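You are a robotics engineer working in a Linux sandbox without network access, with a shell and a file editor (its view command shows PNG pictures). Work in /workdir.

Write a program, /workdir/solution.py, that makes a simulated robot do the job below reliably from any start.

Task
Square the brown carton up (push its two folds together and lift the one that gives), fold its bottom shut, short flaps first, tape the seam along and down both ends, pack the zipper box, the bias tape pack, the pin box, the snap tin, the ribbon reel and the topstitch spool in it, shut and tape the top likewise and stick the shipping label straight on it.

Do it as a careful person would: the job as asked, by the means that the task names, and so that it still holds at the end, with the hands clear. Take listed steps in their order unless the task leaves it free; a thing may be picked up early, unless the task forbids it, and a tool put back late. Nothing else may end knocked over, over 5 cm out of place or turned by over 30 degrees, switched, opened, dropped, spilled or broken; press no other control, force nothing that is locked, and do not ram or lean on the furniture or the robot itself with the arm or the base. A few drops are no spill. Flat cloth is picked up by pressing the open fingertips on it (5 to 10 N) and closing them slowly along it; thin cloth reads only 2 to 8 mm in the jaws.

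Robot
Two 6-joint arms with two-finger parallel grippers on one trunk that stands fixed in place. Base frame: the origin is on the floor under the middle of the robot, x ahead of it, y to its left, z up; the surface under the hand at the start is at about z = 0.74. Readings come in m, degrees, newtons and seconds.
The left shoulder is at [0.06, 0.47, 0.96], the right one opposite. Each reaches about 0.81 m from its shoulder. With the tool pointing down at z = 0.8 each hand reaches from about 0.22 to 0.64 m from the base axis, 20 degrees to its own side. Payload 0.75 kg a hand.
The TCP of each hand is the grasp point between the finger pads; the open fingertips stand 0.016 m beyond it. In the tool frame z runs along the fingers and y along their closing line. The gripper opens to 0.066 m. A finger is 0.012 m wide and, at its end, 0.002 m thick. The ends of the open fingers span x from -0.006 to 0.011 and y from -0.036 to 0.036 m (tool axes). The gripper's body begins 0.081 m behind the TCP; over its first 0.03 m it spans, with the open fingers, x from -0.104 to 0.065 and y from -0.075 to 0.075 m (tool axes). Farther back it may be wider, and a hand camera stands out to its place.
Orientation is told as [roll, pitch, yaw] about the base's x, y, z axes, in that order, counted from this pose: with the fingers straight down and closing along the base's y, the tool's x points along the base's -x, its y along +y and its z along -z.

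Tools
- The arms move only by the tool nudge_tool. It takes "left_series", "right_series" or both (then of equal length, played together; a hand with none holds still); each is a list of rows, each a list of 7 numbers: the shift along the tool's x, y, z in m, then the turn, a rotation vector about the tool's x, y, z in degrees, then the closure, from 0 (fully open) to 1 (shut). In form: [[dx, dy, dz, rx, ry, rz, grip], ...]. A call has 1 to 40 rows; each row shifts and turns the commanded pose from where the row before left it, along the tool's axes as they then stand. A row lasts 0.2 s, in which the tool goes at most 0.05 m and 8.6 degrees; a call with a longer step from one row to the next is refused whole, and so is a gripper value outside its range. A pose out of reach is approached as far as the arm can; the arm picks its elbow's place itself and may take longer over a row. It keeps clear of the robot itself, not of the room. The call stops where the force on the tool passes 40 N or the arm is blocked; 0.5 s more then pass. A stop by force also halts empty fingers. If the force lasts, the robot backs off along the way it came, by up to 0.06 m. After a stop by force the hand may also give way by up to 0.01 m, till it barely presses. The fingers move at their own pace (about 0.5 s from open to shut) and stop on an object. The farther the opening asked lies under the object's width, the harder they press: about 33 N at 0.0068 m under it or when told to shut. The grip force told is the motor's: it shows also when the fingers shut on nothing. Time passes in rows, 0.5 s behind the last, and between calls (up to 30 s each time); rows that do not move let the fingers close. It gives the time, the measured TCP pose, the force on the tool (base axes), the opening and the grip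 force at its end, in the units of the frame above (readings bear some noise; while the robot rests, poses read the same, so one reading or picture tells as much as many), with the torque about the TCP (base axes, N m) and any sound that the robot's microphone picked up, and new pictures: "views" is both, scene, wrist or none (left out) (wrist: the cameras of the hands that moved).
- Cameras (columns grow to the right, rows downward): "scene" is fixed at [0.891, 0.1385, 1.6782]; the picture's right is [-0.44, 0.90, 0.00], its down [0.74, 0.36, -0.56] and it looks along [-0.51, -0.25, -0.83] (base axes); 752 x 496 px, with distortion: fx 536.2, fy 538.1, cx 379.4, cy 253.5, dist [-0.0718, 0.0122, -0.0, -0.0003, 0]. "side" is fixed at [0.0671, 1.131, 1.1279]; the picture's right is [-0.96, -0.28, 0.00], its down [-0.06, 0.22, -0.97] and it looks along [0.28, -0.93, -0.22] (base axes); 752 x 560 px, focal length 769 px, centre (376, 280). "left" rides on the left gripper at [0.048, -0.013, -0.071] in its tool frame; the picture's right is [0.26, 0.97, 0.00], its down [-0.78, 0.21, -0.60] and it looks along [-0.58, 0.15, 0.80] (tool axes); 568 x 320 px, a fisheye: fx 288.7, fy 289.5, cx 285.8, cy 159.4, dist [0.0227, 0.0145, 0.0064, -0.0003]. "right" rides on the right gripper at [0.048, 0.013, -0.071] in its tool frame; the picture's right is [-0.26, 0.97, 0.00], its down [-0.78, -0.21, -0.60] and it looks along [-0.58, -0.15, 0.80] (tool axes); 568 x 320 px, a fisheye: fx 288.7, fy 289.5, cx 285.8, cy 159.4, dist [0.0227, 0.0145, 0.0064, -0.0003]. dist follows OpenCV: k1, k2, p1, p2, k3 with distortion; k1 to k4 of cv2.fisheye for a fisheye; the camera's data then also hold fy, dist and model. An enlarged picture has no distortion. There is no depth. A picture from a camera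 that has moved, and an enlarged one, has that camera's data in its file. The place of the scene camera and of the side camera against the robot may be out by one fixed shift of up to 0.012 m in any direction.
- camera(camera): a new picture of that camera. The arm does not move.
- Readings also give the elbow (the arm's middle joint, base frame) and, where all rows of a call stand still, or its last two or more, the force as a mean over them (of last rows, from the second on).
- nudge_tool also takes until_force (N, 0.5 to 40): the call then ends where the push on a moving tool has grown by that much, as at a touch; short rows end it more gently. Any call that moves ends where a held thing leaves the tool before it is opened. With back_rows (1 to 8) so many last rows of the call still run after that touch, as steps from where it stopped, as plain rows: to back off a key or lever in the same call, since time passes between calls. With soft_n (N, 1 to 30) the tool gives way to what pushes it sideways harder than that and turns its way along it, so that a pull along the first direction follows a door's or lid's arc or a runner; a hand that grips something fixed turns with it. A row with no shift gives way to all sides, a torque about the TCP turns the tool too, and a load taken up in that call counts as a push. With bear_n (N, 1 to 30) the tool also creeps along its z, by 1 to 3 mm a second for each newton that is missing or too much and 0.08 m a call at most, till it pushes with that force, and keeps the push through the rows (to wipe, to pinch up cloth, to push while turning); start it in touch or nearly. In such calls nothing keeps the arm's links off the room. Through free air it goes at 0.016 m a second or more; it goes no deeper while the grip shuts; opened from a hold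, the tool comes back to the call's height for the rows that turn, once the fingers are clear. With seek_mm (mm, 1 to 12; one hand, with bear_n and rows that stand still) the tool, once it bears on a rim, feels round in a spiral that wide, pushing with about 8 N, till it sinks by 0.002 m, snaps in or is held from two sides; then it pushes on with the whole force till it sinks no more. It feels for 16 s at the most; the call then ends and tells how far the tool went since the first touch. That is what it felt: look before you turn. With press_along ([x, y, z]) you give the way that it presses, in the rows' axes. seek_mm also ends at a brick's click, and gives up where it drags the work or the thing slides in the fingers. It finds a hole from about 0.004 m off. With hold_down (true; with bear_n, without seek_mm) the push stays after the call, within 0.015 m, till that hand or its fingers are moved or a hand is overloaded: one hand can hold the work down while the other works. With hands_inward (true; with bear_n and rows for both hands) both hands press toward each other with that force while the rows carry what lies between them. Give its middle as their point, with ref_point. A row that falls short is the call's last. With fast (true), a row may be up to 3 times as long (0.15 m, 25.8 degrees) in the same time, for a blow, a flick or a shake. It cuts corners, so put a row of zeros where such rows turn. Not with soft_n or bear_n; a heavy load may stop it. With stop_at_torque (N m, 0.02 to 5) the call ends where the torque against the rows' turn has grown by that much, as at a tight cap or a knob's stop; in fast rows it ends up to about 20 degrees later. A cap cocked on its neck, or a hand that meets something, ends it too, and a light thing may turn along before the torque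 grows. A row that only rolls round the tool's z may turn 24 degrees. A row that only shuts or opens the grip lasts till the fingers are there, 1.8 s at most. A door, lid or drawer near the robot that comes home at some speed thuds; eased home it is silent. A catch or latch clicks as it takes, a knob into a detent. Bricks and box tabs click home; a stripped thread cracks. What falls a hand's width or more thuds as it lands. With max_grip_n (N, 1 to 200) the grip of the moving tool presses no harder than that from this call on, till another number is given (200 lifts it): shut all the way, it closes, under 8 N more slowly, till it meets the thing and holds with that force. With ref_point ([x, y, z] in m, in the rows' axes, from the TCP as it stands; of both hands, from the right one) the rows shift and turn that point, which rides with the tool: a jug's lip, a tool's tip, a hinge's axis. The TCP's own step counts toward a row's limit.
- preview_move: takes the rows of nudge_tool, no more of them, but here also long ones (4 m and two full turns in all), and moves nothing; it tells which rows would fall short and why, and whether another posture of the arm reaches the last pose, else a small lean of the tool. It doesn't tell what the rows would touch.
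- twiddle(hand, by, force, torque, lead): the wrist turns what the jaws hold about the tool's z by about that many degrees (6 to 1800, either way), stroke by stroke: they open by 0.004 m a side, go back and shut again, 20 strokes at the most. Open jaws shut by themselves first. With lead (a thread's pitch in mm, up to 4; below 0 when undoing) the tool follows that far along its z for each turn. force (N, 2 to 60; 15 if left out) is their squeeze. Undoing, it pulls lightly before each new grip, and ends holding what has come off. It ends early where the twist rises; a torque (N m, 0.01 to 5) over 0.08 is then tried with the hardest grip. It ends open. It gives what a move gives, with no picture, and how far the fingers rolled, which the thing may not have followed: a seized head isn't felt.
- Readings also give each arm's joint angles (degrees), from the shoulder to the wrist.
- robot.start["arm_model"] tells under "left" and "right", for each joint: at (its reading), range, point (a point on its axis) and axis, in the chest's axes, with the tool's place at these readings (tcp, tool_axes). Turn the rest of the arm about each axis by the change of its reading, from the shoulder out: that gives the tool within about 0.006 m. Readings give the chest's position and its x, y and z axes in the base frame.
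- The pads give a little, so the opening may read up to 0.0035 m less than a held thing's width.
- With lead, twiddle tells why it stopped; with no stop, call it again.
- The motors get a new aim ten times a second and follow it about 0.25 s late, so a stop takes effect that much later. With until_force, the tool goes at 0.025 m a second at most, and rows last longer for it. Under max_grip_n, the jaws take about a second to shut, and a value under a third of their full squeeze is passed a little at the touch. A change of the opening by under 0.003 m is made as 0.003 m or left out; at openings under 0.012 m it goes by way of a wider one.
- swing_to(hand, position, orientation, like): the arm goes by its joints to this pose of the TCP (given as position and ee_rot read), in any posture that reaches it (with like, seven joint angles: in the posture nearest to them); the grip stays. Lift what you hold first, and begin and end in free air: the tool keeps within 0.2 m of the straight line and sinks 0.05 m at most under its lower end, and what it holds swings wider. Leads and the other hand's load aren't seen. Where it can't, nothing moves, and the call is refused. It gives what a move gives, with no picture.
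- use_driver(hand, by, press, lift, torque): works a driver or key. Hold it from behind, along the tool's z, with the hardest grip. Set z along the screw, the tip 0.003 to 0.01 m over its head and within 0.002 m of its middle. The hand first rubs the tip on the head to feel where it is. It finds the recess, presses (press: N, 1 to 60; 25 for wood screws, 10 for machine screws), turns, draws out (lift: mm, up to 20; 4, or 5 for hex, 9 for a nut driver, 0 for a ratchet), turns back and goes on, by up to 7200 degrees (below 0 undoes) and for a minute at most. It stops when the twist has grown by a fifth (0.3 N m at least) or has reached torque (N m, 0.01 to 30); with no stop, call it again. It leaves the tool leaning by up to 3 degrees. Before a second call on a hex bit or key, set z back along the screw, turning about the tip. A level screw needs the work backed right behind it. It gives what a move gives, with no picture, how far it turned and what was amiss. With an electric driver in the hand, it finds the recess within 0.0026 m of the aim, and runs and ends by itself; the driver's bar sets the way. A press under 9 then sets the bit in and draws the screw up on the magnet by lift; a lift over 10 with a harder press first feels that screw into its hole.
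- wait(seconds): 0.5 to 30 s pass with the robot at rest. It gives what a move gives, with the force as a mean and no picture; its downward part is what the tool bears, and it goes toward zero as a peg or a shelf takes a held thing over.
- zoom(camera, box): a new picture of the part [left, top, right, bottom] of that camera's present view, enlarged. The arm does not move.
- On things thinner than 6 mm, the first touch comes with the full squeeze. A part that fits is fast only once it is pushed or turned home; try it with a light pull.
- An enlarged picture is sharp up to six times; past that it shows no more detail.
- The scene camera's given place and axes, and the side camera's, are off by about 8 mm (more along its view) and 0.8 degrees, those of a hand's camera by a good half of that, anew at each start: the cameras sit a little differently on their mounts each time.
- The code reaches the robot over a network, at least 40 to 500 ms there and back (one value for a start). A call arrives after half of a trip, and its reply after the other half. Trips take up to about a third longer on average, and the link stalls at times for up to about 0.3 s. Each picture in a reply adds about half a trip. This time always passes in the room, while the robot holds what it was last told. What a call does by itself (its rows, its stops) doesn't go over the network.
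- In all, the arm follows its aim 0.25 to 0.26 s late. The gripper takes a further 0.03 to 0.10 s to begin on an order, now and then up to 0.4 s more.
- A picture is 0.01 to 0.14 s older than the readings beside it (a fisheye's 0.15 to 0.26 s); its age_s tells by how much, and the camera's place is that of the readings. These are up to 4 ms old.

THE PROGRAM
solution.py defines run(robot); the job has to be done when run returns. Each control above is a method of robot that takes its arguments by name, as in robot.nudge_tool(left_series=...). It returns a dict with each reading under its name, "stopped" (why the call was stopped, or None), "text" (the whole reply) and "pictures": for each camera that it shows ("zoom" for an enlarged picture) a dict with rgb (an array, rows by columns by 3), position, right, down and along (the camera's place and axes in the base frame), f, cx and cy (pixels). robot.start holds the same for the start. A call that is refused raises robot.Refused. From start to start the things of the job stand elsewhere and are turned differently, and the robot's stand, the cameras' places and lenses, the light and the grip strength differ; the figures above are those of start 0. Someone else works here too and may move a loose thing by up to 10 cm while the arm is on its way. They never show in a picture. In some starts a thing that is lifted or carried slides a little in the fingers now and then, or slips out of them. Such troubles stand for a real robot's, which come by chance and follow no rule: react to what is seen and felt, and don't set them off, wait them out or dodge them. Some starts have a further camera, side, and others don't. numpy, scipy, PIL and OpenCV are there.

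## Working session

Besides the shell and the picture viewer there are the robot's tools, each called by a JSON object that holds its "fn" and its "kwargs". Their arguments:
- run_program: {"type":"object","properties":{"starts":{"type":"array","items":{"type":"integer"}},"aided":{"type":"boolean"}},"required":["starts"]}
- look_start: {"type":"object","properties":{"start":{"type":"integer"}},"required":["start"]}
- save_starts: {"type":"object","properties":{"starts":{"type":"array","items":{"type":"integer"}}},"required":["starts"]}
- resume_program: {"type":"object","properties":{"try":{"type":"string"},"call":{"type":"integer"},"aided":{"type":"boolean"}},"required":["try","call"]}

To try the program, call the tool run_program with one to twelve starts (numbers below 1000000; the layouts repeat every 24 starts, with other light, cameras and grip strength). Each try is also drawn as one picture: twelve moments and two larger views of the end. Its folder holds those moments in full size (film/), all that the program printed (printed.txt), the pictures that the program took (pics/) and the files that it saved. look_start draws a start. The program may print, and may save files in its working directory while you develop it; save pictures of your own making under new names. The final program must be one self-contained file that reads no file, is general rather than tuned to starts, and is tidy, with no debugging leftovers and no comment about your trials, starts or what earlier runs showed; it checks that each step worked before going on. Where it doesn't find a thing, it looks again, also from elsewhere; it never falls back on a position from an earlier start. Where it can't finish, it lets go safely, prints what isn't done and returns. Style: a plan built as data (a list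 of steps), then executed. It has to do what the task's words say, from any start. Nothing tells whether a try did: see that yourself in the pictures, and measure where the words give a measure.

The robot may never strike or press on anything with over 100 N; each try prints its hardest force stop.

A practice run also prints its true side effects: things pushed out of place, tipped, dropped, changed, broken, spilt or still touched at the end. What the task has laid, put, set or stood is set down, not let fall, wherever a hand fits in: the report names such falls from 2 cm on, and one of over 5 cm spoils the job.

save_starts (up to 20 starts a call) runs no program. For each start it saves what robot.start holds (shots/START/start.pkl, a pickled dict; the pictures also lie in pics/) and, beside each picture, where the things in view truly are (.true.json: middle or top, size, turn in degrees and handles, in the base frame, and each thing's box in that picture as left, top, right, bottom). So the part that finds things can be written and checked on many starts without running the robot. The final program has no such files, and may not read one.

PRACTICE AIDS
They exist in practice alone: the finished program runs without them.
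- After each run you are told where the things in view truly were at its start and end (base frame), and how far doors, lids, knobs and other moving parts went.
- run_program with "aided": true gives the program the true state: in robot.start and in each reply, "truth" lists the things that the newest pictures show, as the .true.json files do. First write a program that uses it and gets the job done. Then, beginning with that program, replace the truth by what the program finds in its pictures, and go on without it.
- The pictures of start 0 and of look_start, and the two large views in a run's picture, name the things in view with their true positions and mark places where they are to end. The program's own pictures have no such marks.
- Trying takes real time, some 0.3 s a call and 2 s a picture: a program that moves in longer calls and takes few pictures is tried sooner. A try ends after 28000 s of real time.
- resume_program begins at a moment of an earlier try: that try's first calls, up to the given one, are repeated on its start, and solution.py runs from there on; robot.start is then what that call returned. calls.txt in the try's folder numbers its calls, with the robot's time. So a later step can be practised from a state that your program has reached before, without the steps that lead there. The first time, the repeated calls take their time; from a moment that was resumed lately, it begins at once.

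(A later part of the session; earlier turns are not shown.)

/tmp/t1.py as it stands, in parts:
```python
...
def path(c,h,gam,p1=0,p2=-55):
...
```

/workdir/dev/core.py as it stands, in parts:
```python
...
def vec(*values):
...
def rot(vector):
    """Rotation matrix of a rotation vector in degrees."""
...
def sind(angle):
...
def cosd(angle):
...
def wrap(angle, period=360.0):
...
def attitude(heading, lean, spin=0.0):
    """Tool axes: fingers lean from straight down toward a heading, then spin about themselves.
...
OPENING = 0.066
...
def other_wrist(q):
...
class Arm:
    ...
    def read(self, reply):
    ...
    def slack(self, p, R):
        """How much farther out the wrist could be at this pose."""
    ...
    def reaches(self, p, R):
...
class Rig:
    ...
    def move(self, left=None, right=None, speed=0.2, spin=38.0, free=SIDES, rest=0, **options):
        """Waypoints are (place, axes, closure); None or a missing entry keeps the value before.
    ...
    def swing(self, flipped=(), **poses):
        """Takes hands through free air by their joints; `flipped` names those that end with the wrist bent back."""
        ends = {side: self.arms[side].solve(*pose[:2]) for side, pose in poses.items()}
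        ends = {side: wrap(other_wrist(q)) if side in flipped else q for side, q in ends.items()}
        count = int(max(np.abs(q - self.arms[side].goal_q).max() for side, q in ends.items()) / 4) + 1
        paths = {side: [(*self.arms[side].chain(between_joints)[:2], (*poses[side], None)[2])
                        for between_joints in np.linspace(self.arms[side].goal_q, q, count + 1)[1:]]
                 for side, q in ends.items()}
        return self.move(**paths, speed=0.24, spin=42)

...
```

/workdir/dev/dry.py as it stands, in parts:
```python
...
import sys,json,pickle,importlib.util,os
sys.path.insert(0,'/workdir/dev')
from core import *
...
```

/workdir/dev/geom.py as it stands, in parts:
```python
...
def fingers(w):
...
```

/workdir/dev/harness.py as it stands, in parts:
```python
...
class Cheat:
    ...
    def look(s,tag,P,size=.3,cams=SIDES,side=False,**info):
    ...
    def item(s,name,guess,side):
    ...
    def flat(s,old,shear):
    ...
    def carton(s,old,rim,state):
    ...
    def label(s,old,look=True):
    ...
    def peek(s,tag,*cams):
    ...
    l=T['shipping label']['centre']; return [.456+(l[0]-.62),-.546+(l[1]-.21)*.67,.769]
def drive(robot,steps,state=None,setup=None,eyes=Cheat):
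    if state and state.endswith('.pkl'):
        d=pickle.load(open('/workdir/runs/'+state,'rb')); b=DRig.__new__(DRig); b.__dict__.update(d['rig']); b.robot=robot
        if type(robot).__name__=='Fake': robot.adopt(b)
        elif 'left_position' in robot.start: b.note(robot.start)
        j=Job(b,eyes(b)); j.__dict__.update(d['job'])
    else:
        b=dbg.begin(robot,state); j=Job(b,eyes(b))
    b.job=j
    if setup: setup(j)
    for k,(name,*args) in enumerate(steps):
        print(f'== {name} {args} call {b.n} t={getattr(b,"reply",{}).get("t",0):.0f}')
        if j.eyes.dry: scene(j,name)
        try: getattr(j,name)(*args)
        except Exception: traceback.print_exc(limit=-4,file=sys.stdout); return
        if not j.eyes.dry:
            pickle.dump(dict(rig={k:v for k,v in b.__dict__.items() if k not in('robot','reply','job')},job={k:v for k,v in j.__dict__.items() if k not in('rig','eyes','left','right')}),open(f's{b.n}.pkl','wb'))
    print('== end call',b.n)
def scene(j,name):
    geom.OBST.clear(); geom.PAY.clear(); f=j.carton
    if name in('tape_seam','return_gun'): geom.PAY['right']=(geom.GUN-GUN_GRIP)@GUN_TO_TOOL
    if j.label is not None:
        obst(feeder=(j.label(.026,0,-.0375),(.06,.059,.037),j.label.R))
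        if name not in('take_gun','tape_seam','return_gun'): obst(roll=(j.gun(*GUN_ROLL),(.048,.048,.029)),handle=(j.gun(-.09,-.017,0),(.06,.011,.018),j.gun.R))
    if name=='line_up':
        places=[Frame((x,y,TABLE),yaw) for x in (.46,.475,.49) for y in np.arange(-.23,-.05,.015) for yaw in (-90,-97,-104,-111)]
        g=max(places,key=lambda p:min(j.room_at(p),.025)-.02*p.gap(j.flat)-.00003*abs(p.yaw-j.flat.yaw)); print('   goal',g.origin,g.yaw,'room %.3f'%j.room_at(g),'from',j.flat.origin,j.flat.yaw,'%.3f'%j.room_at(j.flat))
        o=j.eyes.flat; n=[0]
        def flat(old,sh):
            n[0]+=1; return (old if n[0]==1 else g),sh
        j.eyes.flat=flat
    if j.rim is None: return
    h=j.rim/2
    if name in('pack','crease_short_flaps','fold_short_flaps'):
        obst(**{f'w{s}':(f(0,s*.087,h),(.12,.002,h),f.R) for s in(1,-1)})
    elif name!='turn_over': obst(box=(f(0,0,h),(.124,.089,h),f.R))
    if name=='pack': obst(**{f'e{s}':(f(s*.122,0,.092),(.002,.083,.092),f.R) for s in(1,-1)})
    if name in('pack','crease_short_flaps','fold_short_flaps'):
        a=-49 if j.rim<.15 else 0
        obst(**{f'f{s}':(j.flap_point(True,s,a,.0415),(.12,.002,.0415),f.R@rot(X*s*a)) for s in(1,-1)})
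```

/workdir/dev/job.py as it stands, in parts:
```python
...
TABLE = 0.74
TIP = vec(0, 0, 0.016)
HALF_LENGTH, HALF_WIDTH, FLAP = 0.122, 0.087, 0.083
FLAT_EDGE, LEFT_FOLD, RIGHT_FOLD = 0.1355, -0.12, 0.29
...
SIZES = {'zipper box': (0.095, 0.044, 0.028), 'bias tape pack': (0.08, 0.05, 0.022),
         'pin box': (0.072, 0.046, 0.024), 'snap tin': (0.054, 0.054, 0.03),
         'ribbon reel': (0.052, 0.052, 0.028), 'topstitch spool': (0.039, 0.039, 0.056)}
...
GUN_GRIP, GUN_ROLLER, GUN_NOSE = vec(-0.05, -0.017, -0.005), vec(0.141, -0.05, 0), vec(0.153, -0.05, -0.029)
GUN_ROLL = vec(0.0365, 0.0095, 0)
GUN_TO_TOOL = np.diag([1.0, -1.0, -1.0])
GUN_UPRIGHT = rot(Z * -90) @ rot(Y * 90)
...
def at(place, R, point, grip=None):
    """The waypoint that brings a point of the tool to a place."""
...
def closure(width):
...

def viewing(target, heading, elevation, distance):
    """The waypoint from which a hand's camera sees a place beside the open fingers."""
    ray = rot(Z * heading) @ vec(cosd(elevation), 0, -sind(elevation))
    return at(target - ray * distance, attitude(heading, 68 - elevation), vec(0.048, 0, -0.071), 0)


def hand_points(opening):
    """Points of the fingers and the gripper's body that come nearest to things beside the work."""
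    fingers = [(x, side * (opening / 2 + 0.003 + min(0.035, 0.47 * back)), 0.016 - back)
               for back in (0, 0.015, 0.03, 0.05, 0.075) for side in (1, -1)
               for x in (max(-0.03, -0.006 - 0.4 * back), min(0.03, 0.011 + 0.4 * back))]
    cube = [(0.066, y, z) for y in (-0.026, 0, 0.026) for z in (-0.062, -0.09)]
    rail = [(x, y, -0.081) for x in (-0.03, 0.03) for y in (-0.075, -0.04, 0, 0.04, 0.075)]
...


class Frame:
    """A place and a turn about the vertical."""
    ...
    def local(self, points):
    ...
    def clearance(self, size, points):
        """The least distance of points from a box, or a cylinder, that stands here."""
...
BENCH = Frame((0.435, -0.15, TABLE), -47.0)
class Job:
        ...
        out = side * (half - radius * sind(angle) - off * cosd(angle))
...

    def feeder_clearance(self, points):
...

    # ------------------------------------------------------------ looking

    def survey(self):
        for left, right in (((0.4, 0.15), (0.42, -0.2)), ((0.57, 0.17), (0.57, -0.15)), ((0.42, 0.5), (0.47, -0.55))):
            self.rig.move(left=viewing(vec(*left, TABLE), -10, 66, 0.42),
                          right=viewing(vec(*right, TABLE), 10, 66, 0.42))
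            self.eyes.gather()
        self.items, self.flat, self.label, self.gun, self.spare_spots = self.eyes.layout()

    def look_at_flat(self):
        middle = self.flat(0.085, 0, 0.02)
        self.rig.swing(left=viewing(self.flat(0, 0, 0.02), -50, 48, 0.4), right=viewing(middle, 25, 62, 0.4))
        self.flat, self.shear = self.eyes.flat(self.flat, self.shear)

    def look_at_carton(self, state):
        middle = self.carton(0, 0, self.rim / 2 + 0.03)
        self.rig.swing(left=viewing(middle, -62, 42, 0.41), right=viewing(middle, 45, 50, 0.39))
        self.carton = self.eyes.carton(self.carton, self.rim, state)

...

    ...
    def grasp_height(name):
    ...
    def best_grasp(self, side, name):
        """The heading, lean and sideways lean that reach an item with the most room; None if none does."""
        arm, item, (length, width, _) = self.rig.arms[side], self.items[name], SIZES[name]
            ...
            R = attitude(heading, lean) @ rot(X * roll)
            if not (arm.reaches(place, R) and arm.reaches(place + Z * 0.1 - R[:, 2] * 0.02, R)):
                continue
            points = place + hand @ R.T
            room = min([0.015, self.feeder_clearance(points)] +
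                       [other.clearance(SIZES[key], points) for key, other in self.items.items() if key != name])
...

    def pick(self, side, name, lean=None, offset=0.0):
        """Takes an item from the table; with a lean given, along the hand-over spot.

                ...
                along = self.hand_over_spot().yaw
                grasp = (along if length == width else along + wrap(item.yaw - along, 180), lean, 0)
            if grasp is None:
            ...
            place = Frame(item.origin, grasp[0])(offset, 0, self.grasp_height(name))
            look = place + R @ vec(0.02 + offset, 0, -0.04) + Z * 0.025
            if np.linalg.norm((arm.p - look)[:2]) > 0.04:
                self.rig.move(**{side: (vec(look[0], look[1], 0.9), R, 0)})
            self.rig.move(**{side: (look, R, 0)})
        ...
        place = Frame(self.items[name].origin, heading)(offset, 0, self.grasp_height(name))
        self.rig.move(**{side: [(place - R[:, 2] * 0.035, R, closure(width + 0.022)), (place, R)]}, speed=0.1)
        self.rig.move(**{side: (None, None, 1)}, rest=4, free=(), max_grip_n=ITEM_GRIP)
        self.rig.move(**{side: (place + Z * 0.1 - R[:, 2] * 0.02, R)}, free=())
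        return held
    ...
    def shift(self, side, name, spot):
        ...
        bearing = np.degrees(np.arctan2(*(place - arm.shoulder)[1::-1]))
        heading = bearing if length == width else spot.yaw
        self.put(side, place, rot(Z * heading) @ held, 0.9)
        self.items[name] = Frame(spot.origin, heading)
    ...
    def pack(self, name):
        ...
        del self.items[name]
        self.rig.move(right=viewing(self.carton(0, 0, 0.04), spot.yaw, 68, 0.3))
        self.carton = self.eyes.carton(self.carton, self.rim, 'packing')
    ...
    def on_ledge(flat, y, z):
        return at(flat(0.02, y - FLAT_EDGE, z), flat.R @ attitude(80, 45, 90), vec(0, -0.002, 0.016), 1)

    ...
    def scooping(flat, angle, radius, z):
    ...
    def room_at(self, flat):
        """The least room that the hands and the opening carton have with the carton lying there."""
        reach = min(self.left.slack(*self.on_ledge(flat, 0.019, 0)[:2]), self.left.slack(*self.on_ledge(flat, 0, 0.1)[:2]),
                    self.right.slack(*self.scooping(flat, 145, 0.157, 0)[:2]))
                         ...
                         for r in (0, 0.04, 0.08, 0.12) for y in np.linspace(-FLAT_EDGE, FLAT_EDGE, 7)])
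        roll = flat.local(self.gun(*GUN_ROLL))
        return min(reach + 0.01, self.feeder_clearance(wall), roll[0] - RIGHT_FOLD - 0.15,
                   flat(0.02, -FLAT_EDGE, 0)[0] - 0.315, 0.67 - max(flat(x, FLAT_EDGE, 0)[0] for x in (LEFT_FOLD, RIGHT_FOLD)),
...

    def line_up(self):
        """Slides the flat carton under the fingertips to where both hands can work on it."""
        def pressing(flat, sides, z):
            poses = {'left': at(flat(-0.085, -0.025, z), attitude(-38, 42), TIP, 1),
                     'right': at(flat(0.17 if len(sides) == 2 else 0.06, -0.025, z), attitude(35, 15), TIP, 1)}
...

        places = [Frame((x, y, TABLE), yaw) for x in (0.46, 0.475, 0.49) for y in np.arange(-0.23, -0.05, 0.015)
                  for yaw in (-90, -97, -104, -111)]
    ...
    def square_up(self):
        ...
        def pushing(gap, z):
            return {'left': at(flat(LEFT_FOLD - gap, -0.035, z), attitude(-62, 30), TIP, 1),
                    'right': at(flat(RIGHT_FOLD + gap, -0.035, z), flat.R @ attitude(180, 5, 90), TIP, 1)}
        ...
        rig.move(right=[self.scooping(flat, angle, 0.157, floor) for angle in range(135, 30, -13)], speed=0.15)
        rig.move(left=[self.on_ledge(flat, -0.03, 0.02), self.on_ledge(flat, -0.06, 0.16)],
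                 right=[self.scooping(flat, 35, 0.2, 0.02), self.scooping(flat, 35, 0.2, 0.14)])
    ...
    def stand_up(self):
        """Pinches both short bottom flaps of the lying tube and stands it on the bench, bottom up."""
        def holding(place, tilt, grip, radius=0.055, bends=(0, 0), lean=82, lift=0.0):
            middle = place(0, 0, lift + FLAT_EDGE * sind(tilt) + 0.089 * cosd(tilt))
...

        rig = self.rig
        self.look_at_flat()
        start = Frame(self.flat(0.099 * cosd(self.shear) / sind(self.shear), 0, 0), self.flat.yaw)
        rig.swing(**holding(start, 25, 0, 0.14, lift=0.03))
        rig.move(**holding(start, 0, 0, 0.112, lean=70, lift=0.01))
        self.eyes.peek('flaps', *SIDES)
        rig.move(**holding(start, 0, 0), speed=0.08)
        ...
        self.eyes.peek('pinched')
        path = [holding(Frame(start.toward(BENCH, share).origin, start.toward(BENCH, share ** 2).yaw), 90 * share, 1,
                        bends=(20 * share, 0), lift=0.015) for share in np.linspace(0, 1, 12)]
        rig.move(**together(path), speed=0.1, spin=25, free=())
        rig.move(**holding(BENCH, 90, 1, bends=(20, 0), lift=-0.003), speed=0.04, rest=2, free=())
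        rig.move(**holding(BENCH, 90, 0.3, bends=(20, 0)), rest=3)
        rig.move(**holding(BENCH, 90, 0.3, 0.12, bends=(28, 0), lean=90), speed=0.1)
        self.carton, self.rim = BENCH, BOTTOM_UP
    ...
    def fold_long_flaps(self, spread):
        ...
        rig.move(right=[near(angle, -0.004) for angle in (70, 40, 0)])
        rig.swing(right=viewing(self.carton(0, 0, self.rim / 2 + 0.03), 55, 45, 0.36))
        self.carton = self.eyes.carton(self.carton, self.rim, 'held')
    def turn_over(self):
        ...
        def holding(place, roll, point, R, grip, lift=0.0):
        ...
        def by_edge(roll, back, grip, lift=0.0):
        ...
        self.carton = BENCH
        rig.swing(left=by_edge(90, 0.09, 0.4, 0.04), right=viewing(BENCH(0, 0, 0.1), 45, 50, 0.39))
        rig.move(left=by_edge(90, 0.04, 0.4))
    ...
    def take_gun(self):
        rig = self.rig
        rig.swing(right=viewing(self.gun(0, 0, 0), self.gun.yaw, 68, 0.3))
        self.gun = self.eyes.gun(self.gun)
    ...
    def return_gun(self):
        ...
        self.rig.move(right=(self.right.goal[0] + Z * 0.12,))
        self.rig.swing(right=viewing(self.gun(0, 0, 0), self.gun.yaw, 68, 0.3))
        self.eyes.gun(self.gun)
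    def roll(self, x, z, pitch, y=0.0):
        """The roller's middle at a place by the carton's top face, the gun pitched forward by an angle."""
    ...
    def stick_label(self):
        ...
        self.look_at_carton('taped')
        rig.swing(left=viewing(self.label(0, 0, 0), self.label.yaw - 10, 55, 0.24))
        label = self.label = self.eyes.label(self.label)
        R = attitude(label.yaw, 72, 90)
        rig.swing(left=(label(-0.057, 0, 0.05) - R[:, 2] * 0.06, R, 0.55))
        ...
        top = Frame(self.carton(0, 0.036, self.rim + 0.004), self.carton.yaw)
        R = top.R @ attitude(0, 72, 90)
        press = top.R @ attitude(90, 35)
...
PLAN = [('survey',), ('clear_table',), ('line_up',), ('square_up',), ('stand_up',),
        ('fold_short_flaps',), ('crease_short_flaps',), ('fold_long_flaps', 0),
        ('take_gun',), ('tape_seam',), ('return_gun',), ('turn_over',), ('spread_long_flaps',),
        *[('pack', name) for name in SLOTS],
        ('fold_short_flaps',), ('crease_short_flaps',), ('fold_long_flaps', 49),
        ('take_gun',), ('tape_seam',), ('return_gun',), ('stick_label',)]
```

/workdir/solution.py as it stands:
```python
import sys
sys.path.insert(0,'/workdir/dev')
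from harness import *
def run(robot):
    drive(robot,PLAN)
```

```bash
cd /workdir; cat > /tmp/ed.py <<'E'
def ed(path,*pairs):
    s=open(path).read()
    for a,b in zip(pairs[::2],pairs[1::2]):
        if isinstance(a,tuple):
            i=s.index(a[0]); k=s.index(a[1],i); s=s[:i]+b+s[k:]
        else:
            assert a in s,a
            s=s.replace(a,b)
    open(path,'w').write(s)
E
cp /tmp/ed.py dev/ed.py; python3 - <<'E'
import sys; sys.path.insert(0,'/workdir/dev')
from ed import ed
ed('/workdir/dev/core.py',
"wrap(other_wrist(q)) if side in flipped else q for","wrap(other_wrist(q)) if side in flipped or abs(q[3]) > 135 else q\n                for")
ed('/workdir/dev/job.py',
("def viewing(","def hand_points"),"",
"    # ------------------------------------------------------------ looking\n",'''    # ------------------------------------------------------------ looking

    def view(self, **views):
        """Points the hands' cameras, each given as (target, heading, elevation, distance), past the open fingers."""
        poses = {}
        for side, (target, heading, elevation, distance) in views.items():
            for step in range(8):
                down = elevation - 3 * step
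                ray = rot(Z * heading) @ vec(cosd(down), 0, -sind(down))
                poses[side] = at(target - ray * (distance + 0.015 * step), attitude(heading, 68 - down),
                                 vec(0.048, 0, -0.071), 0)
                if self.rig.arms[side].reaches(*poses[side][:2]):
                    break
        self.rig.swing(**poses)
''',
('            self.rig.move(left=viewing(vec(*left','            self.eyes.gather'),"            self.view(left=(vec(*left, TABLE), -10, 66, 0.42), right=(vec(*right, TABLE), 10, 66, 0.42))\n",
"self.rig.swing(left=viewing(self.flat(0, 0, 0.02), -50, 48, 0.4), right=viewing(middle, 25, 62, 0.4))","self.view(left=(self.flat(0, 0, 0.02), -50, 48, 0.4), right=(middle, 25, 62, 0.4))",
"self.rig.swing(left=viewing(middle, -62, 42, 0.41), right=viewing(middle, 45, 50, 0.39))","self.view(left=(middle, -62, 42, 0.41), right=(middle, 45, 50, 0.39))",
"self.rig.move(right=viewing(self.carton(0, 0, 0.04), spot.yaw, 68, 0.3))","self.view(right=(self.carton(0, 0, 0.04), spot.yaw, 68, 0.3))",
"rig.swing(right=viewing(self.carton(0, 0, self.rim / 2 + 0.03), 55, 45, 0.36))","self.view(right=(self.carton(0, 0, self.rim / 2 + 0.03), 55, 45, 0.36))",
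"rig.swing(left=by_edge(90, 0.09, 0.4, 0.04), right=viewing(BENCH(0, 0, 0.1), 45, 50, 0.39))","self.view(right=(BENCH(0, 0, 0.1), 45, 50, 0.39))\n        rig.swing(left=by_edge(90, 0.09, 0.4, 0.04))",
"self.rig.swing(right=viewing(self.gun(0, 0, 0), self.gun.yaw, 68, 0.3))","self.view(right=(self.gun.origin, self.gun.yaw, 68, 0.3))",
"rig.swing(right=viewing(self.gun(0, 0, 0), self.gun.yaw, 68, 0.3))","self.view(right=(self.gun.origin, self.gun.yaw, 68, 0.3))",
"rig.swing(left=viewing(self.label(0, 0, 0), self.label.yaw - 10, 55, 0.24))","self.view(left=(self.label.origin, self.label.yaw - 10, 55, 0.24))",
"            points = place + hand @ R.T\n","            points = np.vstack([place + hand @ R.T, place + Z * 0.035 - R[:, 2] * 0.01 + hand @ R.T])\n",
"look = place + R @ vec(0.02 + offset, 0, -0.04) + Z * 0.025","look = place + R @ vec(0.02 + offset, 0, -0.02) + Z * 0.055",
"self.rig.move(**{side: (vec(look[0], look[1], 0.9), R, 0)})","self.rig.swing(**{side: (vec(look[0], look[1], 0.9), R, 0)})",
"[(place - R[:, 2] * 0.035, R, closure(width + 0.022)), (place, R)]}, speed=0.1)","[(place + Z * 0.035 - R[:, 2] * 0.01, R, closure(width + 0.022)), (place, R)]},\n                      speed=0.1)",
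"(place + Z * 0.1 - R[:, 2] * 0.02, R)}, free=())","(place + Z * 0.12 - R[:, 2] * 0.02, R)}, free=())",
"arm.reaches(place + Z * 0.1 - R[:, 2] * 0.02, R)","arm.reaches(place + Z * 0.12 - R[:, 2] * 0.02, R)",
"        heading = bearing if length == width else spot.yaw\n","        heading = bearing if length == width and held[0, 2] > sind(18) else spot.yaw\n        self.rig.swing(**{side: (vec(place[0], place[1], 0.9), rot(Z * heading) @ held)})\n",
"return at(flat(0.02, y - FLAT_EDGE, z)","return at(flat(-0.01, y - FLAT_EDGE, z)",
("        reach = min(self.left.slack","        roll = flat.local"),'''        reach = min(self.left.slack(*self.on_ledge(flat, 0.019, -0.006)[:2]),
                    self.right.slack(*self.scooping(flat, 145, 0.157, 0)[:2]))
        outline = flat.local(np.array([self.label(x, y, 0) for x in np.linspace(-0.058, 0.086, 13) for y in (-0.06, 0.06)]))
        wall = (LEFT_FOLD - outline[:, 0]) * sind(42) - outline[:, 2] * cosd(42)
        feeder = np.maximum(wall, outline[:, 1] - FLAT_EDGE).min()
''',
("        return min(reach + 0.01","    def line_up"),'''        far = max(flat(x, FLAT_EDGE, 0)[0] for x in (LEFT_FOLD, RIGHT_FOLD))
        return min(reach + 0.008, feeder, roll[0] - RIGHT_FOLD - 0.16, flat(0, -FLAT_EDGE, 0)[0] - 0.32, 0.67 - far,
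                   -0.04 - flat.origin[1], (flat.yaw + 118) / 400, (-80 - flat.yaw) / 400)

''',
"self.on_ledge(flat, -0.03, 0.02), self.on_ledge(flat, -0.06, 0.16)","self.on_ledge(flat, -0.005, 0.04), self.on_ledge(flat, -0.04, 0.16)",
("        def holding(place, tilt, grip, radius","        rig = self.rig\n        self.look_at_flat()\n        start"),'''        def holding(place, tilt, grip, radius=0.055, lift=0.0, steeper=0):
            middle = place(0, 0, lift + FLAT_EDGE * sind(tilt) + 0.089 * cosd(tilt))
            B, share, poses = place.R @ rot(X * -tilt), tilt / 90, {}
            for side, end, bend, spin in (('left', -1, 20 * share, 0), ('right', 1, -5 * share, min(0, 24 * share - 8))):
                F = rot(Z * end * bend)
                poses[side] = (middle + B @ (vec(end * HALF_LENGTH, -0.05, 0.01) - F @ Y * radius),
                               B @ F @ attitude(90, 77 + 6 * share - steeper, spin), grip)
            return poses

''',
("        rig.swing(**holding(start, 25","        self.eyes.peek('flaps'"),'''        rig.swing(**holding(start, 25, 0, 0.14, 0.03))
        rig.move(**holding(start, 0, 0, 0.112, 0.01, steeper=7))
''',
"90 * share, 1,\n                        bends=(20 * share, 0), lift=0.015)","90 * share, 1,\n                        lift=0.015)",
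"holding(BENCH, 90, 1, bends=(20, 0), lift=-0.003)","holding(BENCH, 90, 1, lift=-0.003)",
"holding(BENCH, 90, 0.3, bends=(20, 0))","holding(BENCH, 90, 0.3)",
"holding(BENCH, 90, 0.3, 0.12, bends=(28, 0), lean=90)","holding(BENCH, 90, 0.3, 0.115, steeper=-8)",
)
E
cat > dev/dryall.sh <<'E'
cd /workdir; seq 0 23 | xargs -P2 -I{} sh -c 'python3 dev/dry.py {} > /tmp/dry{}.txt 2>&1'
python3 - <<'P'
import re,collections
D=collections.defaultdict(dict)
for k in range(24):
    for l in open(f'/tmp/dry{k}.txt'):
        l=l.strip()
        if l.startswith('near'):
            w=re.match(r'near (\[.*?\])',l).group(1)
            for key,v in re.findall(r'(\S+)=(-?\d+)@',l):
                if int(v)<(12 if key=='hands' else 1): D[w+key][k]=min(int(v),D[w+key].get(k,99))
        elif l.startswith('short'):
            a,v=l.rsplit(' ',1)
            if int(v)>5: D[a][k]=int(v)
        elif l.startswith(('core.Setback','DRY')) or 'Error' in l: D[l[:24]][k]=l[24:90]
        elif l.startswith('goal'): D['goal'][k]=' '.join(l.split('from')[0].replace('0.74','').replace('[','').replace(']','').replace('room','').split()[1:])
for key,v in D.items(): print(key,' '.join(f'{k}:{x}' for k,x in list(v.items())[:24 if key=='goal' else 6]),len(v))
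P
E
bash dev/dryall.sh
```

```text
goal 0:0.46 -0.155 -97 -0.001 1:0.475 -0.125 -90 0.005 2:0.49 -0.155 -97 -0.004 3:0.475 -0.065 -90 0.008 4:0.475 -0.185 -97 -0.010 5:0.46 -0.11 -90 0.004 6:0.46 -0.17 -97 -0.004 7:0.46 -0.11 -90 0.005 8:0.475 -0.185 -97 -0.010 9:0.475 -0.125 -97 0.001 10:0.49 -0.14 -97 0.001 11:0.49 -0.065 -97 0.011 12:0.475 -0.095 -90 0.007 13:0.46 -0.11 -90 0.004 14:0.49 -0.065 -90 -0.031 15:0.46 -0.14 -90 0.002 16:0.46 -0.11 -90 0.004 17:0.475 -0.065 -90 0.008 18:0.46 -0.11 -90 0.004 19:0.475 -0.065 -90 0.007 20:0.46 -0.125 -90 -0.001 21:0.475 -0.065 -90 0.008 22:0.475 -0.065 -90 0.008 23:0.475 -0.065 -90 0.008 24
[5, 436]l.cube/box 0:-2 1:-2 2:-2 3:-2 5:-2 6:-2 22
[5, 611]l.d405/box 0:0 2:-2 6:-4 3
short (323,) left 1:8 2:8 4:24 6:16 8:24 15:16 6
[327, 301]r.rail/roll 2:-11 5:-7 6:-12 9:-4 12:-3 13:-7 10
[5, 328]r.rail/roll 2:-4 5:-3 6:-4 9:-2 12:-2 13:-3 10
[5, 612]l.d405/box 2:-2 6:-4 2
[5, 613]l.d405/box 2:-2 6:-4 2
short (318, 300) left 4:10 8:10 2
short (318, 301) left 4:16 8:16 15:8 3
short (320,) left 4:18 8:18 15:6 3
short (321,) left 4:16 8:16 2
core.Setback: the left a 4:rm does not reach [ 0.348 -0.158  0.751] 8:rm does not reach [ 0.348 -0.158  0.751] 2
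[318, 301]l.body/robot 5:-2 6:0 7:-2 13:-2 15:-1 16:-2 8
DRY: fast joints left [  10: -5.   18.  133. -108.    8.  104.] [ -5.  13. 133. -68.   8.  63. 17:-17.    2.  150.  102.    8. -117.] [-17.  -4. 149.  54.  10. -68. 2
[212, 196]l.tip/feeder 16:-3 1
[212, 196]l.finger/feeder 16:-10 21:-12 2
DRY: fast joints left [- 17:17.  -4. 150.  58.  10. -72.] [ -17.    3.  151.  110.    9. -124. 1
```

```bash
cd /workdir; python3 - <<'E'
import sys; sys.path.insert(0,'/workdir/dev')
from ed import ed
ed('/workdir/dev/job.py',
('        """The heading, lean and sideways lean that','    def pick('),'''        """The heading, lean, sideways lean and opening that reach an item with the most room; None if none does."""
        arm, item, (length, width, _) = self.rig.arms[side], self.items[name], SIZES[name]
        place = item(0, 0, self.grasp_height(name))
        bearing = np.degrees(np.arctan2(*(place - arm.shoulder)[1::-1]))
        turns = range(-80, 81, 10) if length == width else [wrap(item.yaw - bearing, 180)]
        options = sorted((0.15 * lean + 0.4 * abs(roll) + 0.02 * abs(turn) + 300 * (0.022 - spare), turn, lean, roll, spare)
                         for turn in turns for lean in range(0, 46, 5) for roll in (0, 5, -5, 10, -10)
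                         for spare in (0.022, 0.013))
        best, best_score = None, -np.inf
        for cost, turn, lean, roll, spare in options:
            if 12 - cost < best_score:
                break
            R = attitude(bearing + turn, lean) @ rot(X * roll)
            if arm.slack(place, R) < 0.004 or arm.slack(place + Z * 0.12 - R[:, 2] * 0.02, R) < 0:
                continue
            hand = place + hand_points(min(OPENING, width + spare)) @ R.T
            points = np.vstack([hand, hand + Z * 0.035 - R[:, 2] * 0.01])
            room = min([0.012, self.feeder_clearance(points)] +
                       [other.clearance(SIZES[key], points) for key, other in self.items.items() if key != name])
            score = 1000 * (room + 2 * min(room, 0)) - cost
            if score > best_score:
                best, best_score = (bearing + turn, lean, roll, width + spare), score
        return best

''',
"wrap(item.yaw - along, 180), lean, 0)","wrap(item.yaw - along, 180), lean, 0, OPENING)",
"R, closure(width + 0.022)), (place, R)]","R, closure(grasp[3])), (place, R)]",
"flat.R @ attitude(80, 45, 90)","flat.R @ attitude(np.interp(flat.origin[1], (-0.19, -0.11), (68, 80)), 45, 90)",
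("        roll = flat.local(self.gun","        far = max("),'''        place, R, _ = self.scooping(flat, 0, 0.185, 0)
        hand = place + hand_points(OPENING) @ R.T
        gun = min(Frame(self.gun(*middle), self.gun.yaw).clearance(size, hand) for middle, size in GUN_PARTS)
''',
"return min(reach + 0.008, feeder, roll[0] - RIGHT_FOLD - 0.16,","return min(reach + 0.004, feeder, gun,",
"GUN_TO_TOOL = np","GUN_PARTS = [((0.0365, 0.0095, -0.029), (0.106, 0.106, 0.058)), ((-0.085, -0.017, -0.029), (0.14, 0.024, 0.047))]\nGUN_TO_TOOL = np",
"GUN_ROLL = vec(0.0365, 0.0095, 0)\n","",
"R = attitude(label.yaw, 72, 90)","R = attitude(label.yaw, 72, -90)",
"R = top.R @ attitude(0, 72, 90)","R = top.R @ attitude(0, 72, -90)",
"for x in (0.46, 0.475, 0.49) for y in np.arange(-0.23, -0.05, 0.015)","for x in (0.46, 0.475, 0.49, 0.505) for y in np.arange(-0.23, -0.04, 0.01)",
)
ed('/workdir/dev/harness.py',"j.gun(*GUN_ROLL)","j.gun(.0365,.0095,0)","for x in (.46,.475,.49) for y in np.arange(-.23,-.05,.015)","for x in (.46,.475,.49,.505) for y in np.arange(-.23,-.04,.01)","(.048,.048,.029)","(.04,.04,.029)")
E
bash dev/dryall.sh; sed -n '196p;437p' dev/job.py
```

```text
goal 0:0.475 -0.19 -104 0.023 1:0.475 -0.14 -104 0.024 2:0.475 -0.19 -104 0.024 3:0.49 -0.08 -97 0.027 4:0.475 -0.22 -111 0.018 5:0.475 -0.13 -104 0.024 6:0.475 -0.22 -111 0.018 7:0.475 -0.15 -104 0.024 8:0.475 -0.22 -111 0.018 9:0.475 -0.19 -104 0.024 10:0.475 -0.17 -104 0.024 11:0.49 -0.11 -97 0.026 12:0.475 -0.14 -104 0.024 13:0.475 -0.13 -104 0.024 14:0.49 -0.07 -97 0.030 15:0.475 -0.19 -104 0.024 16:0.475 -0.13 -104 0.024 17:0.49 -0.08 -97 0.027 18:0.475 -0.13 -104 0.024 19:0.49 -0.1 -97 0.027 20:0.475 -0.15 -104 0.024 21:0.49 -0.08 -97 0.027 22:0.49 -0.08 -97 0.027 23:0.49 -0.08 -97 0.027 24
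[5, 440]l.cube/box 0:-2 1:-2 2:-2 3:-2 4:-2 5:-2 24
short (297,) left 4:16 8:20 2
short (299,) left 4:14 8:14 2
short (318,) left 4:16 6:16 8:16 3
[5, 357]r.cube/robot 4:0 6:0 8:0 3
[214, 198]l.finger/feeder 5:0 16:-10 21:-6 3
[5, 318]l.rail/feeder 6:-3 1
DRY: fast joints left [  14:45.  35.  99. -47.   7.  52.] [ 45.  39.  99. -89.   5.  95.] 16:-32.   10.  141. -128.    9.  131.] [-32.   5. 140. -84.   7.  87. 17:-17.    2.  150.  102.    8. -117.] [-17.  -4. 149.  54.  10. -68. 3
[214, 198]l.cube/feeder 16:-6 1
[214, 200]l.cube/feeder 16:-6 1
[214, 201]l.cube/feeder 16:-2 1
[214, 201]l.finger/feeder 16:-1 1
DRY: fast joints left [- 16:32.   5. 140. -84.   7.  87.] [-32.  -0. 138. -45.  10.  48.] 17:17.  -4. 150.  58.  10. -72.] [ -17.    3.  151.  110.    9. -124. 2
        R = rot(Z * heading) @ held
            path.append({'left': outside(0, 0.012), 'right': hold(-HALF_WIDTH, 0.058, 1)})
```

```bash
cd /workdir; python3 - <<'E'
import sys; sys.path.insert(0,'/workdir/dev')
from ed import ed
ed('/workdir/dev/job.py',
"at(flat(-0.085, -0.025, z), attitude(-38, 42), TIP, 1)","at(flat(-0.095, -0.035, z), attitude(-42, 47), TIP, 1)",
"attitude(-62, 30), TIP, 1)","attitude(-75, 38), TIP, 1)")
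ed('/workdir/dev/harness.py',
"def drive(robot,steps,state=None,setup=None,eyes=Cheat):\n","""def drive(robot,*a,**k):
    if type(robot).__name__=='Fake': return drive_(robot,*a,**k)
    out=sys.stdout; sys.stdout=open('log.txt','w',buffering=1)
    try: drive_(robot,*a,**k)
    finally: sys.stdout.close(); sys.stdout=out
    L=open('log.txt').read().split('\\n'); print([l for l in L if l.startswith('==')][-1]); print(L[-2][:200])
def drive_(robot,steps,state=None,setup=None,eyes=Cheat):
""")
E
bash dev/dryall.sh | grep -v goal
```

```text
[5, 440]l.cube/box 0:-2 1:-2 2:-2 3:-2 4:-2 5:-2 24
DRY: fast joints left [  3:51.  29. 104. -87.   7.  93.] [  51.   34.  104. -125.    8.  132. 5:60.  26. 100. -44.  17.  55.] [ 60.  31. 100. -77.  14.  89.] 13:60.  26. 100. -44.  17.  55.] [ 60.  31. 100. -77.  14.  89.] 14:44.  28. 106.  43.  -2. -42.] [ 44.  33. 106.  11.  -6. -10.] 16:60.  26. 100. -44.  17.  55.] [ 60.  31. 100. -77.  14.  89.] 17:51.  29. 104. -87.   7.  93.] [  51.   34.  104. -125.    8.  132. 11
short (318,) left 4:8 6:8 8:8 3
[5, 357]r.cube/robot 4:0 6:0 8:0 3
[214, 198]l.finger/feeder 5:0 16:-10 21:-6 3
[5, 318]l.rail/feeder 6:-5 1
[5, 297]l.rail/robot 11:-2 1
[5, 297]l.body/robot 11:-3 1
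[214, 198]l.cube/feeder 16:-6 1
[214, 200]l.cube/feeder 16:-6 1
[214, 201]l.cube/feeder 16:-2 1
[214, 201]l.finger/feeder 16:-1 1
DRY: fast joints left [- 16:32.   5. 140. -84.   7.  87.] [-32.  -0. 138. -45.  10.  48.] 17:17.  -4. 150.  58.  10. -72.] [ -17.    3.  151.  110.    9. -124. 2
```

{"fn": "run_program", "kwargs": {"starts": [23,4,9,16], "aided": true}}

```text
start 23: the program ran to its end; ended at 143 s after 76 calls; force stops 0; side effects: none; picture: runs/066_start23/film.png
truly, at the start (base frame, m): brown carton middle [0.477, -0.055, 0.742], turned -90.0 degrees; zipper box middle [0.337, 0.163, 0.754], turned -59.0 degrees; brown carton inside top [0.432, -0.055, 0.828], turned -90.0 degrees; bias tape pack middle [0.474, 0.132, 0.751], turned 70.0 degrees; pin box middle [0.558, 0.334, 0.752], turned 9.0 degrees; snap tin middle [0.445, 0.342, 0.755], turned 91.0 degrees; ribbon reel middle [0.467, 0.267, 0.754], turned 104.0 degrees; topstitch spool middle [0.377, 0.316, 0.768], turned 40.0 degrees; shipping label middle [0.672, 0.21, 0.815], turned -90.0 degrees; brown carton left bottom flap middle [0.387, -0.02, 0.749], turned to 0.0 degrees (shut 90.0, open 0.0); brown carton front bottom flap middle [0.383, -0.055, 0.742], turned to 0.0 degrees (shut 90.0, open 0.0); brown carton back bottom flap middle [0.383, -0.225, 0.752], turned to 0.0 degrees (shut 90.0, open 0.0); brown carton left wall middle [0.477, -0.02, 0.749], turned to 2.0 degrees (shut 90.0, open 0.0); brown carton right bottom flap middle [0.387, -0.26, 0.745], turned to -0.0 degrees (shut 90.0, open 0.0); brown carton back wall middle [0.477, -0.225, 0.752], turned to 178.0 degrees (shut 90.0, open 0.0); brown carton right wall middle [0.477, -0.26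, 0.745], turned to 2.0 degrees (shut 90.0, open 0.0)
truly, at the end (base frame, m): brown carton middle [0.416, -0.069, 0.742], turned -69.0 degrees; zipper box middle [0.364, 0.529, 0.754], turned 1.0 degrees; brown carton inside top [0.374, -0.085, 0.828], turned -69.0 degrees; bias tape pack middle [0.363, 0.609, 0.751], turned -178.0 degrees; pin box middle [0.558, 0.334, 0.752], turned 9.0 degrees; snap tin middle [0.445, 0.342, 0.755], turned 91.0 degrees; ribbon reel middle [0.467, 0.267, 0.754], turned 104.0 degrees; topstitch spool middle [0.377, 0.316, 0.768], turned 40.0 degrees; shipping label middle [0.672, 0.21, 0.815], turned -90.0 degrees; brown carton left bottom flap middle [0.319, -0.069, 0.749], turned to 0.0 degrees (shut 90.0, open 0.0); brown carton front bottom flap middle [0.328, -0.103, 0.742], turned to 0.1 degrees (shut 90.0, open 0.0); brown carton right wall middle [0.49, -0.26, 0.745], turned to 2.0 degrees (shut 90.0, open 0.0); brown carton right bottom flap middle [0.406, -0.292, 0.745], turned to 0.0 degrees (shut 90.0, open 0.0); brown carton left wall middle [0.403, -0.036, 0.749], turned to 2.0 degrees (shut 90.0, open 0.0); brown carton back wall middle [0.477, -0.227, 0.752], turned to 178.0 degrees (shut 90.0, open 0.0); red tape gun middle [0.506, -0.496, 0.769], turned 10.0 degrees
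truly, parts that move: brown carton left bottom flap turns from 90 (shut) to 0 (open) degrees: 0 at the start, 0 to 0 on the way, 0 at the end; brown carton front bottom flap turns from 90 (shut) to 0 (open) degrees: 0 at the start, 0 to 0.1 on the way, 0.1 at the end; brown carton back bottom flap turns from 90 (shut) to 0 (open) degrees: 0 at the start, 0 to 0 on the way, 0 at the end; brown carton left wall turns from 90 (shut) to 0 (open) degrees: 2 at the start, 2 to 2 on the way, 2 at the end; brown carton right bottom flap turns from 90 (shut) to 0 (open) degrees: -0 at the start, -0 to -0 on the way, 0 at the end; brown carton back wall turns from 90 (shut) to 0 (open) degrees: 178 at the start, 178 to 178 on the way, 178 at the end; brown carton right wall turns from 90 (shut) to 0 (open) degrees: 2 at the start, 2 to 2 on the way, 2 at the end; brown carton back top flap turns from 90 (shut) to 0 (open) degrees: 0 at the start, 0 to 0 on the way, 0 at the end
== square_up [] call 68 t=118
core.Setback: the left arm does not reach [ 0.262 -0.115  0.773]

start 4: the program ran to its end; ended at 196 s after 117 calls; force stops 2, the hardest at 52 N; side effects: parcel left bottom is still touched; parcel back bottom is still touched; picture: runs/066_start4/film.png
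truly, at the start (base frame, m): brown carton middle [0.481, -0.186, 0.742], turned -95.0 degrees; zipper box middle [0.312, 0.185, 0.754], turned 107.0 degrees; brown carton inside top [0.437, -0.183, 0.828], turned -95.0 degrees; bias tape pack middle [0.397, 0.015, 0.751], turned -95.0 degrees; pin box middle [0.443, 0.125, 0.752], turned 87.0 degrees; snap tin middle [0.299, 0.09, 0.755], turned -178.0 degrees; ribbon reel middle [0.548, -0.013, 0.754], turned -90.0 degrees; topstitch spool middle [0.513, 0.201, 0.768], turned -103.0 degrees; shipping label middle [0.622, 0.06, 0.815], turned -90.0 degrees; brown carton left bottom flap middle [0.394, -0.144, 0.749], turned to 0.0 degrees (shut 90.0, open 0.0); brown carton front bottom flap middle [0.388, -0.179, 0.742], turned to 0.0 degrees (shut 90.0, open 0.0); label feeder middle [0.648, 0.06, 0.777], turned -90.0 degrees; brown carton left wall middle [0.484, -0.151, 0.749], turned to 2.0 degrees (shut 90.0, open 0.0); brown carton back bottom flap middle [0.374, -0.348, 0.752], turned to 0.0 degrees (shut 90.0, open 0.0); brown carton right bottom flap middle [0.375, -0.383, 0.745], turned to -0.0 degrees (shut 90.0, open 0.0)
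truly, at the end (base frame, m): brown carton middle [0.292, -0.04, 0.893], turned -46.0 degrees; zipper box middle [0.359, 0.693, 0.754], turned 180.0 degrees; brown carton inside top [0.338, 0.008, 0.964], turned -46.0 degrees; bias tape pack middle [0.358, 0.61, 0.751], turned 0.0 degrees; pin box middle [0.448, 0.529, 0.752], turned 179.0 degrees; snap tin middle [0.361, 0.532, 0.755], turned -119.0 degrees; ribbon reel middle [0.45, 0.616, 0.754], turned -75.0 degrees; topstitch spool middle [0.513, 0.201, 0.768], turned -103.0 degrees; shipping label middle [0.622, 0.06, 0.815], turned -90.0 degrees; brown carton front bottom flap middle [0.267, -0.061, 0.981], turned to -0.8 degrees (shut 90.0, open 0.0); brown carton left bottom flap middle [0.253, -0.024, 0.982], turned to 1.1 degrees (shut 90.0, open 0.0); brown carton back bottom flap middle [0.403, -0.163, 0.994], turned to -0.4 degrees (shut 90.0, open 0.0); brown carton left wall middle [0.277, -0.003, 0.897], turned to 8.1 degrees (shut 90.0, open 0.0); brown carton back wall middle [0.428, -0.142, 0.906], turned to 171.9 degrees (shut 90.0, open 0.0); brown carton right bottom flap middle [0.419, -0.198, 0.986], turned to 0.5 degrees (shut 90.0, open 0.0); brown carton right wall middle [0.442, -0.178, 0.901], turned to 8.1 degrees (shut 90.0, open 0.0)
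truly, parts that move: brown carton left bottom flap turns from 90 (shut) to 0 (open) degrees: 0 at the start, 0 to 1.3 on the way, 1.1 at the end; brown carton front bottom flap turns from 90 (shut) to 0 (open) degrees: 0 at the start, -0.8 to 0.1 on the way, -0.8 at the end; brown carton left wall turns from 90 (shut) to 0 (open) degrees: 2 at the start, 2 to 10.3 on the way, 8.1 at the end; brown carton back bottom flap turns from 90 (shut) to 0 (open) degrees: 0 at the start, -0.6 to 0.1 on the way, -0.4 at the end; brown carton right bottom flap turns from 90 (shut) to 0 (open) degrees: -0 at the start, -0 to 0.5 on the way, 0.5 at the end; brown carton back wall turns from 90 (shut) to 0 (open) degrees: 178 at the start, 169.7 to 178 on the way, 171.9 at the end; brown carton right wall turns from 90 (shut) to 0 (open) degrees: 2 at the start, 2 to 10.3 on the way, 8.1 at the end; brown carton left top flap turns from 90 (shut) to 0 (open) degrees: 0 at the start, 0 to 0 on the way, 0 at the end
== stand_up [] call 113 t=192
core.Setback: the left arm does not reach [ 0.561 -0.559  0.997]

start 9: the program ran to its end; ended at 218 s after 120 calls; force stops 2, the hardest at 52 N; side effects: none; picture: runs/066_start9/film.png
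truly, at the start (base frame, m): brown carton middle [0.36, -0.215, 0.742], turned -87.0 degrees; zipper box middle [0.346, 0.177, 0.754], turned 9.0 degrees; brown carton inside top [0.315, -0.217, 0.828], turned -87.0 degrees; bias tape pack middle [0.425, -0.002, 0.751], turned 94.0 degrees; pin box middle [0.3, -0.043, 0.752], turned 5.0 degrees; snap tin middle [0.66, -0.155, 0.755], turned -163.0 degrees; ribbon reel middle [0.312, 0.075, 0.754], turned 93.0 degrees; topstitch spool middle [0.507, 0.176, 0.768], turned 10.0 degrees; shipping label middle [0.594, 0.139, 0.815], turned -86.0 degrees; brown carton back top flap middle [0.463, -0.38, 0.752], turned to 0.0 degrees (shut 90.0, open 0.0); brown carton back wall middle [0.369, -0.385, 0.752], turned to 178.0 degrees (shut 90.0, open 0.0); brown carton back bottom flap middle [0.275, -0.39, 0.752], turned to 0.0 degrees (shut 90.0, open 0.0); brown carton front top flap middle [0.454, -0.21, 0.742], turned to 0.0 degrees (shut 90.0, open 0.0); brown carton left top flap middle [0.448, -0.175, 0.749], turned to 0.0 degrees (shut 90.0, open 0.0); brown carton left wall middle [0.358, -0.18, 0.749], turned to 2.0 degrees (shut 90.0, open 0.0); brown carton front bottom flap middle [0.266, -0.22, 0.742], turned to 0.0 degrees (shut 90.0, open 0.0)
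truly, at the end (base frame, m): brown carton middle [0.343, -0.211, 0.742], turned -76.0 degrees; zipper box middle [0.36, 0.611, 0.754], turned 1.0 degrees; brown carton inside top [0.3, -0.222, 0.828], turned -76.0 degrees; bias tape pack middle [0.359, 0.694, 0.751], turned -178.0 degrees; pin box middle [0.45, 0.532, 0.752], turned 1.0 degrees; snap tin middle [0.452, 0.609, 0.755], turned -72.0 degrees; ribbon reel middle [0.361, 0.53, 0.754], turned 148.0 degrees; topstitch spool middle [0.507, 0.176, 0.768], turned 10.0 degrees; shipping label middle [0.594, 0.139, 0.815], turned -86.0 degrees; brown carton left bottom flap middle [0.247, -0.199, 0.749], turned to -0.0 degrees (shut 90.0, open 0.0); brown carton back bottom flap middle [0.293, -0.399, 0.752], turned to 0.0 degrees (shut 90.0, open 0.0); brown carton left wall middle [0.334, -0.177, 0.749], turned to 2.0 degrees (shut 90.0, open 0.0); brown carton front bottom flap middle [0.252, -0.234, 0.742], turned to 0.2 degrees (shut 90.0, open 0.0); brown carton back wall middle [0.384, -0.376, 0.752], turned to 178.0 degrees (shut 90.0, open 0.0); brown carton left top flap middle [0.422, -0.155, 0.749], turned to -0.0 degrees (shut 90.0, open 0.0); brown carton front top flap middle [0.434, -0.188, 0.742], turned to 0.0 degrees (shut 90.0, open 0.0)
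truly, parts that move: brown carton back top flap turns from 90 (shut) to 0 (open) degrees: 0 at the start, 0 to 0 on the way, -0 at the end; brown carton back wall turns from 90 (shut) to 0 (open) degrees: 178 at the start, 178 to 178 on the way, 178 at the end; brown carton back bottom flap turns from 90 (shut) to 0 (open) degrees: 0 at the start, 0 to 0 on the way, 0 at the end; brown carton front top flap turns from 90 (shut) to 0 (open) degrees: 0 at the start, 0 to 0 on the way, 0 at the end; brown carton left top flap turns from 90 (shut) to 0 (open) degrees: 0 at the start, 0 to 0 on the way, -0 at the end; brown carton left wall turns from 90 (shut) to 0 (open) degrees: 2 at the start, 2 to 2 on the way, 2 at the end; brown carton front bottom flap turns from 90 (shut) to 0 (open) degrees: 0 at the start, 0 to 0.2 on the way, 0.2 at the end; brown carton left bottom flap turns from 90 (shut) to 0 (open) degrees: 0 at the start, 0 to 0 on the way, -0 at the end
== square_up [] call 113 t=202
core.Setback: the left arm does not reach [ 0.185 -0.236  0.853]

start 16: the program ran to its end; ended at 187 s after 111 calls; force stops 0; side effects: none; picture: runs/066_start16/film.png
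truly, at the start (base frame, m): brown carton middle [0.427, -0.105, 0.742], turned -90.0 degrees; zipper box middle [0.305, 0.235, 0.754], turned 124.0 degrees; brown carton inside top [0.382, -0.105, 0.828], turned -90.0 degrees; bias tape pack middle [0.389, 0.175, 0.751], turned -91.0 degrees; pin box middle [0.49, 0.212, 0.752], turned -66.0 degrees; snap tin middle [0.406, 0.286, 0.755], turned 78.0 degrees; ribbon reel middle [0.502, 0.046, 0.754], turned 25.0 degrees; topstitch spool middle [0.629, 0.062, 0.768], turned 169.0 degrees; shipping label middle [0.622, 0.16, 0.815], turned -90.0 degrees; brown carton left bottom flap middle [0.337, -0.07, 0.749], turned to 0.0 degrees (shut 90.0, open 0.0); brown carton front bottom flap middle [0.333, -0.105, 0.742], turned to 0.0 degrees (shut 90.0, open 0.0); brown carton left wall middle [0.427, -0.07, 0.749], turned to 2.0 degrees (shut 90.0, open 0.0); brown carton back bottom flap middle [0.333, -0.275, 0.752], turned to 0.0 degrees (shut 90.0, open 0.0); brown carton back wall middle [0.427, -0.275, 0.752], turned to 178.0 degrees (shut 90.0, open 0.0); brown carton left top flap middle [0.517, -0.07, 0.749], turned to 0.0 degrees (shut 90.0, open 0.0); brown carton front top flap middle [0.521, -0.105, 0.742], turned to 0.0 degrees (shut 90.0, open 0.0)
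truly, at the end (base frame, m): brown carton middle [0.427, -0.092, 0.742], turned -85.0 degrees; zipper box middle [0.305, 0.235, 0.754], turned 124.0 degrees; brown carton inside top [0.383, -0.096, 0.828], turned -85.0 degrees; bias tape pack middle [0.357, 0.532, 0.751], turned 1.0 degrees; pin box middle [0.49, 0.212, 0.752], turned -66.0 degrees; snap tin middle [0.406, 0.286, 0.755], turned 78.0 degrees; ribbon reel middle [0.365, 0.617, 0.754], turned 72.0 degrees; topstitch spool middle [0.343, 0.693, 0.768], turned -100.0 degrees; shipping label middle [0.622, 0.16, 0.815], turned -90.0 degrees; brown carton left bottom flap middle [0.335, -0.065, 0.749], turned to 0.0 degrees (shut 90.0, open 0.0); brown carton front bottom flap middle [0.334, -0.1, 0.742], turned to 0.1 degrees (shut 90.0, open 0.0); brown carton left wall middle [0.424, -0.057, 0.749], turned to 2.0 degrees (shut 90.0, open 0.0); brown carton back bottom flap middle [0.348, -0.269, 0.752], turned to 0.0 degrees (shut 90.0, open 0.0); brown carton back wall middle [0.441, -0.262, 0.752], turned to 178.0 degrees (shut 90.0, open 0.0); brown carton left top flap middle [0.514, -0.05, 0.749], turned to 0.0 degrees (shut 90.0, open 0.0); brown carton front top flap middle [0.521, -0.085, 0.742], turned to 0.0 degrees (shut 90.0, open 0.0)
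truly, parts that move: brown carton left bottom flap turns from 90 (shut) to 0 (open) degrees: 0 at the start, 0 to 0 on the way, 0 at the end; brown carton front bottom flap turns from 90 (shut) to 0 (open) degrees: 0 at the start, 0 to 0.1 on the way, 0.1 at the end; brown carton left wall turns from 90 (shut) to 0 (open) degrees: 2 at the start, 2 to 2 on the way, 2 at the end; brown carton back bottom flap turns from 90 (shut) to 0 (open) degrees: 0 at the start, 0 to 0 on the way, 0 at the end; brown carton back wall turns from 90 (shut) to 0 (open) degrees: 178 at the start, 178 to 178 on the way, 178 at the end; brown carton left top flap turns from 90 (shut) to 0 (open) degrees: 0 at the start, 0 to 0 on the way, 0 at the end; brown carton front top flap turns from 90 (shut) to 0 (open) degrees: 0 at the start, 0 to 0 on the way, 0 at the end; brown carton back top flap turns from 90 (shut) to 0 (open) degrees: 0 at the start, 0 to 0 on the way, 0 at the end
== stand_up [] call 107 t=183
core.Setback: the left arm does not reach [ 0.496 -2.796  0.997]
```

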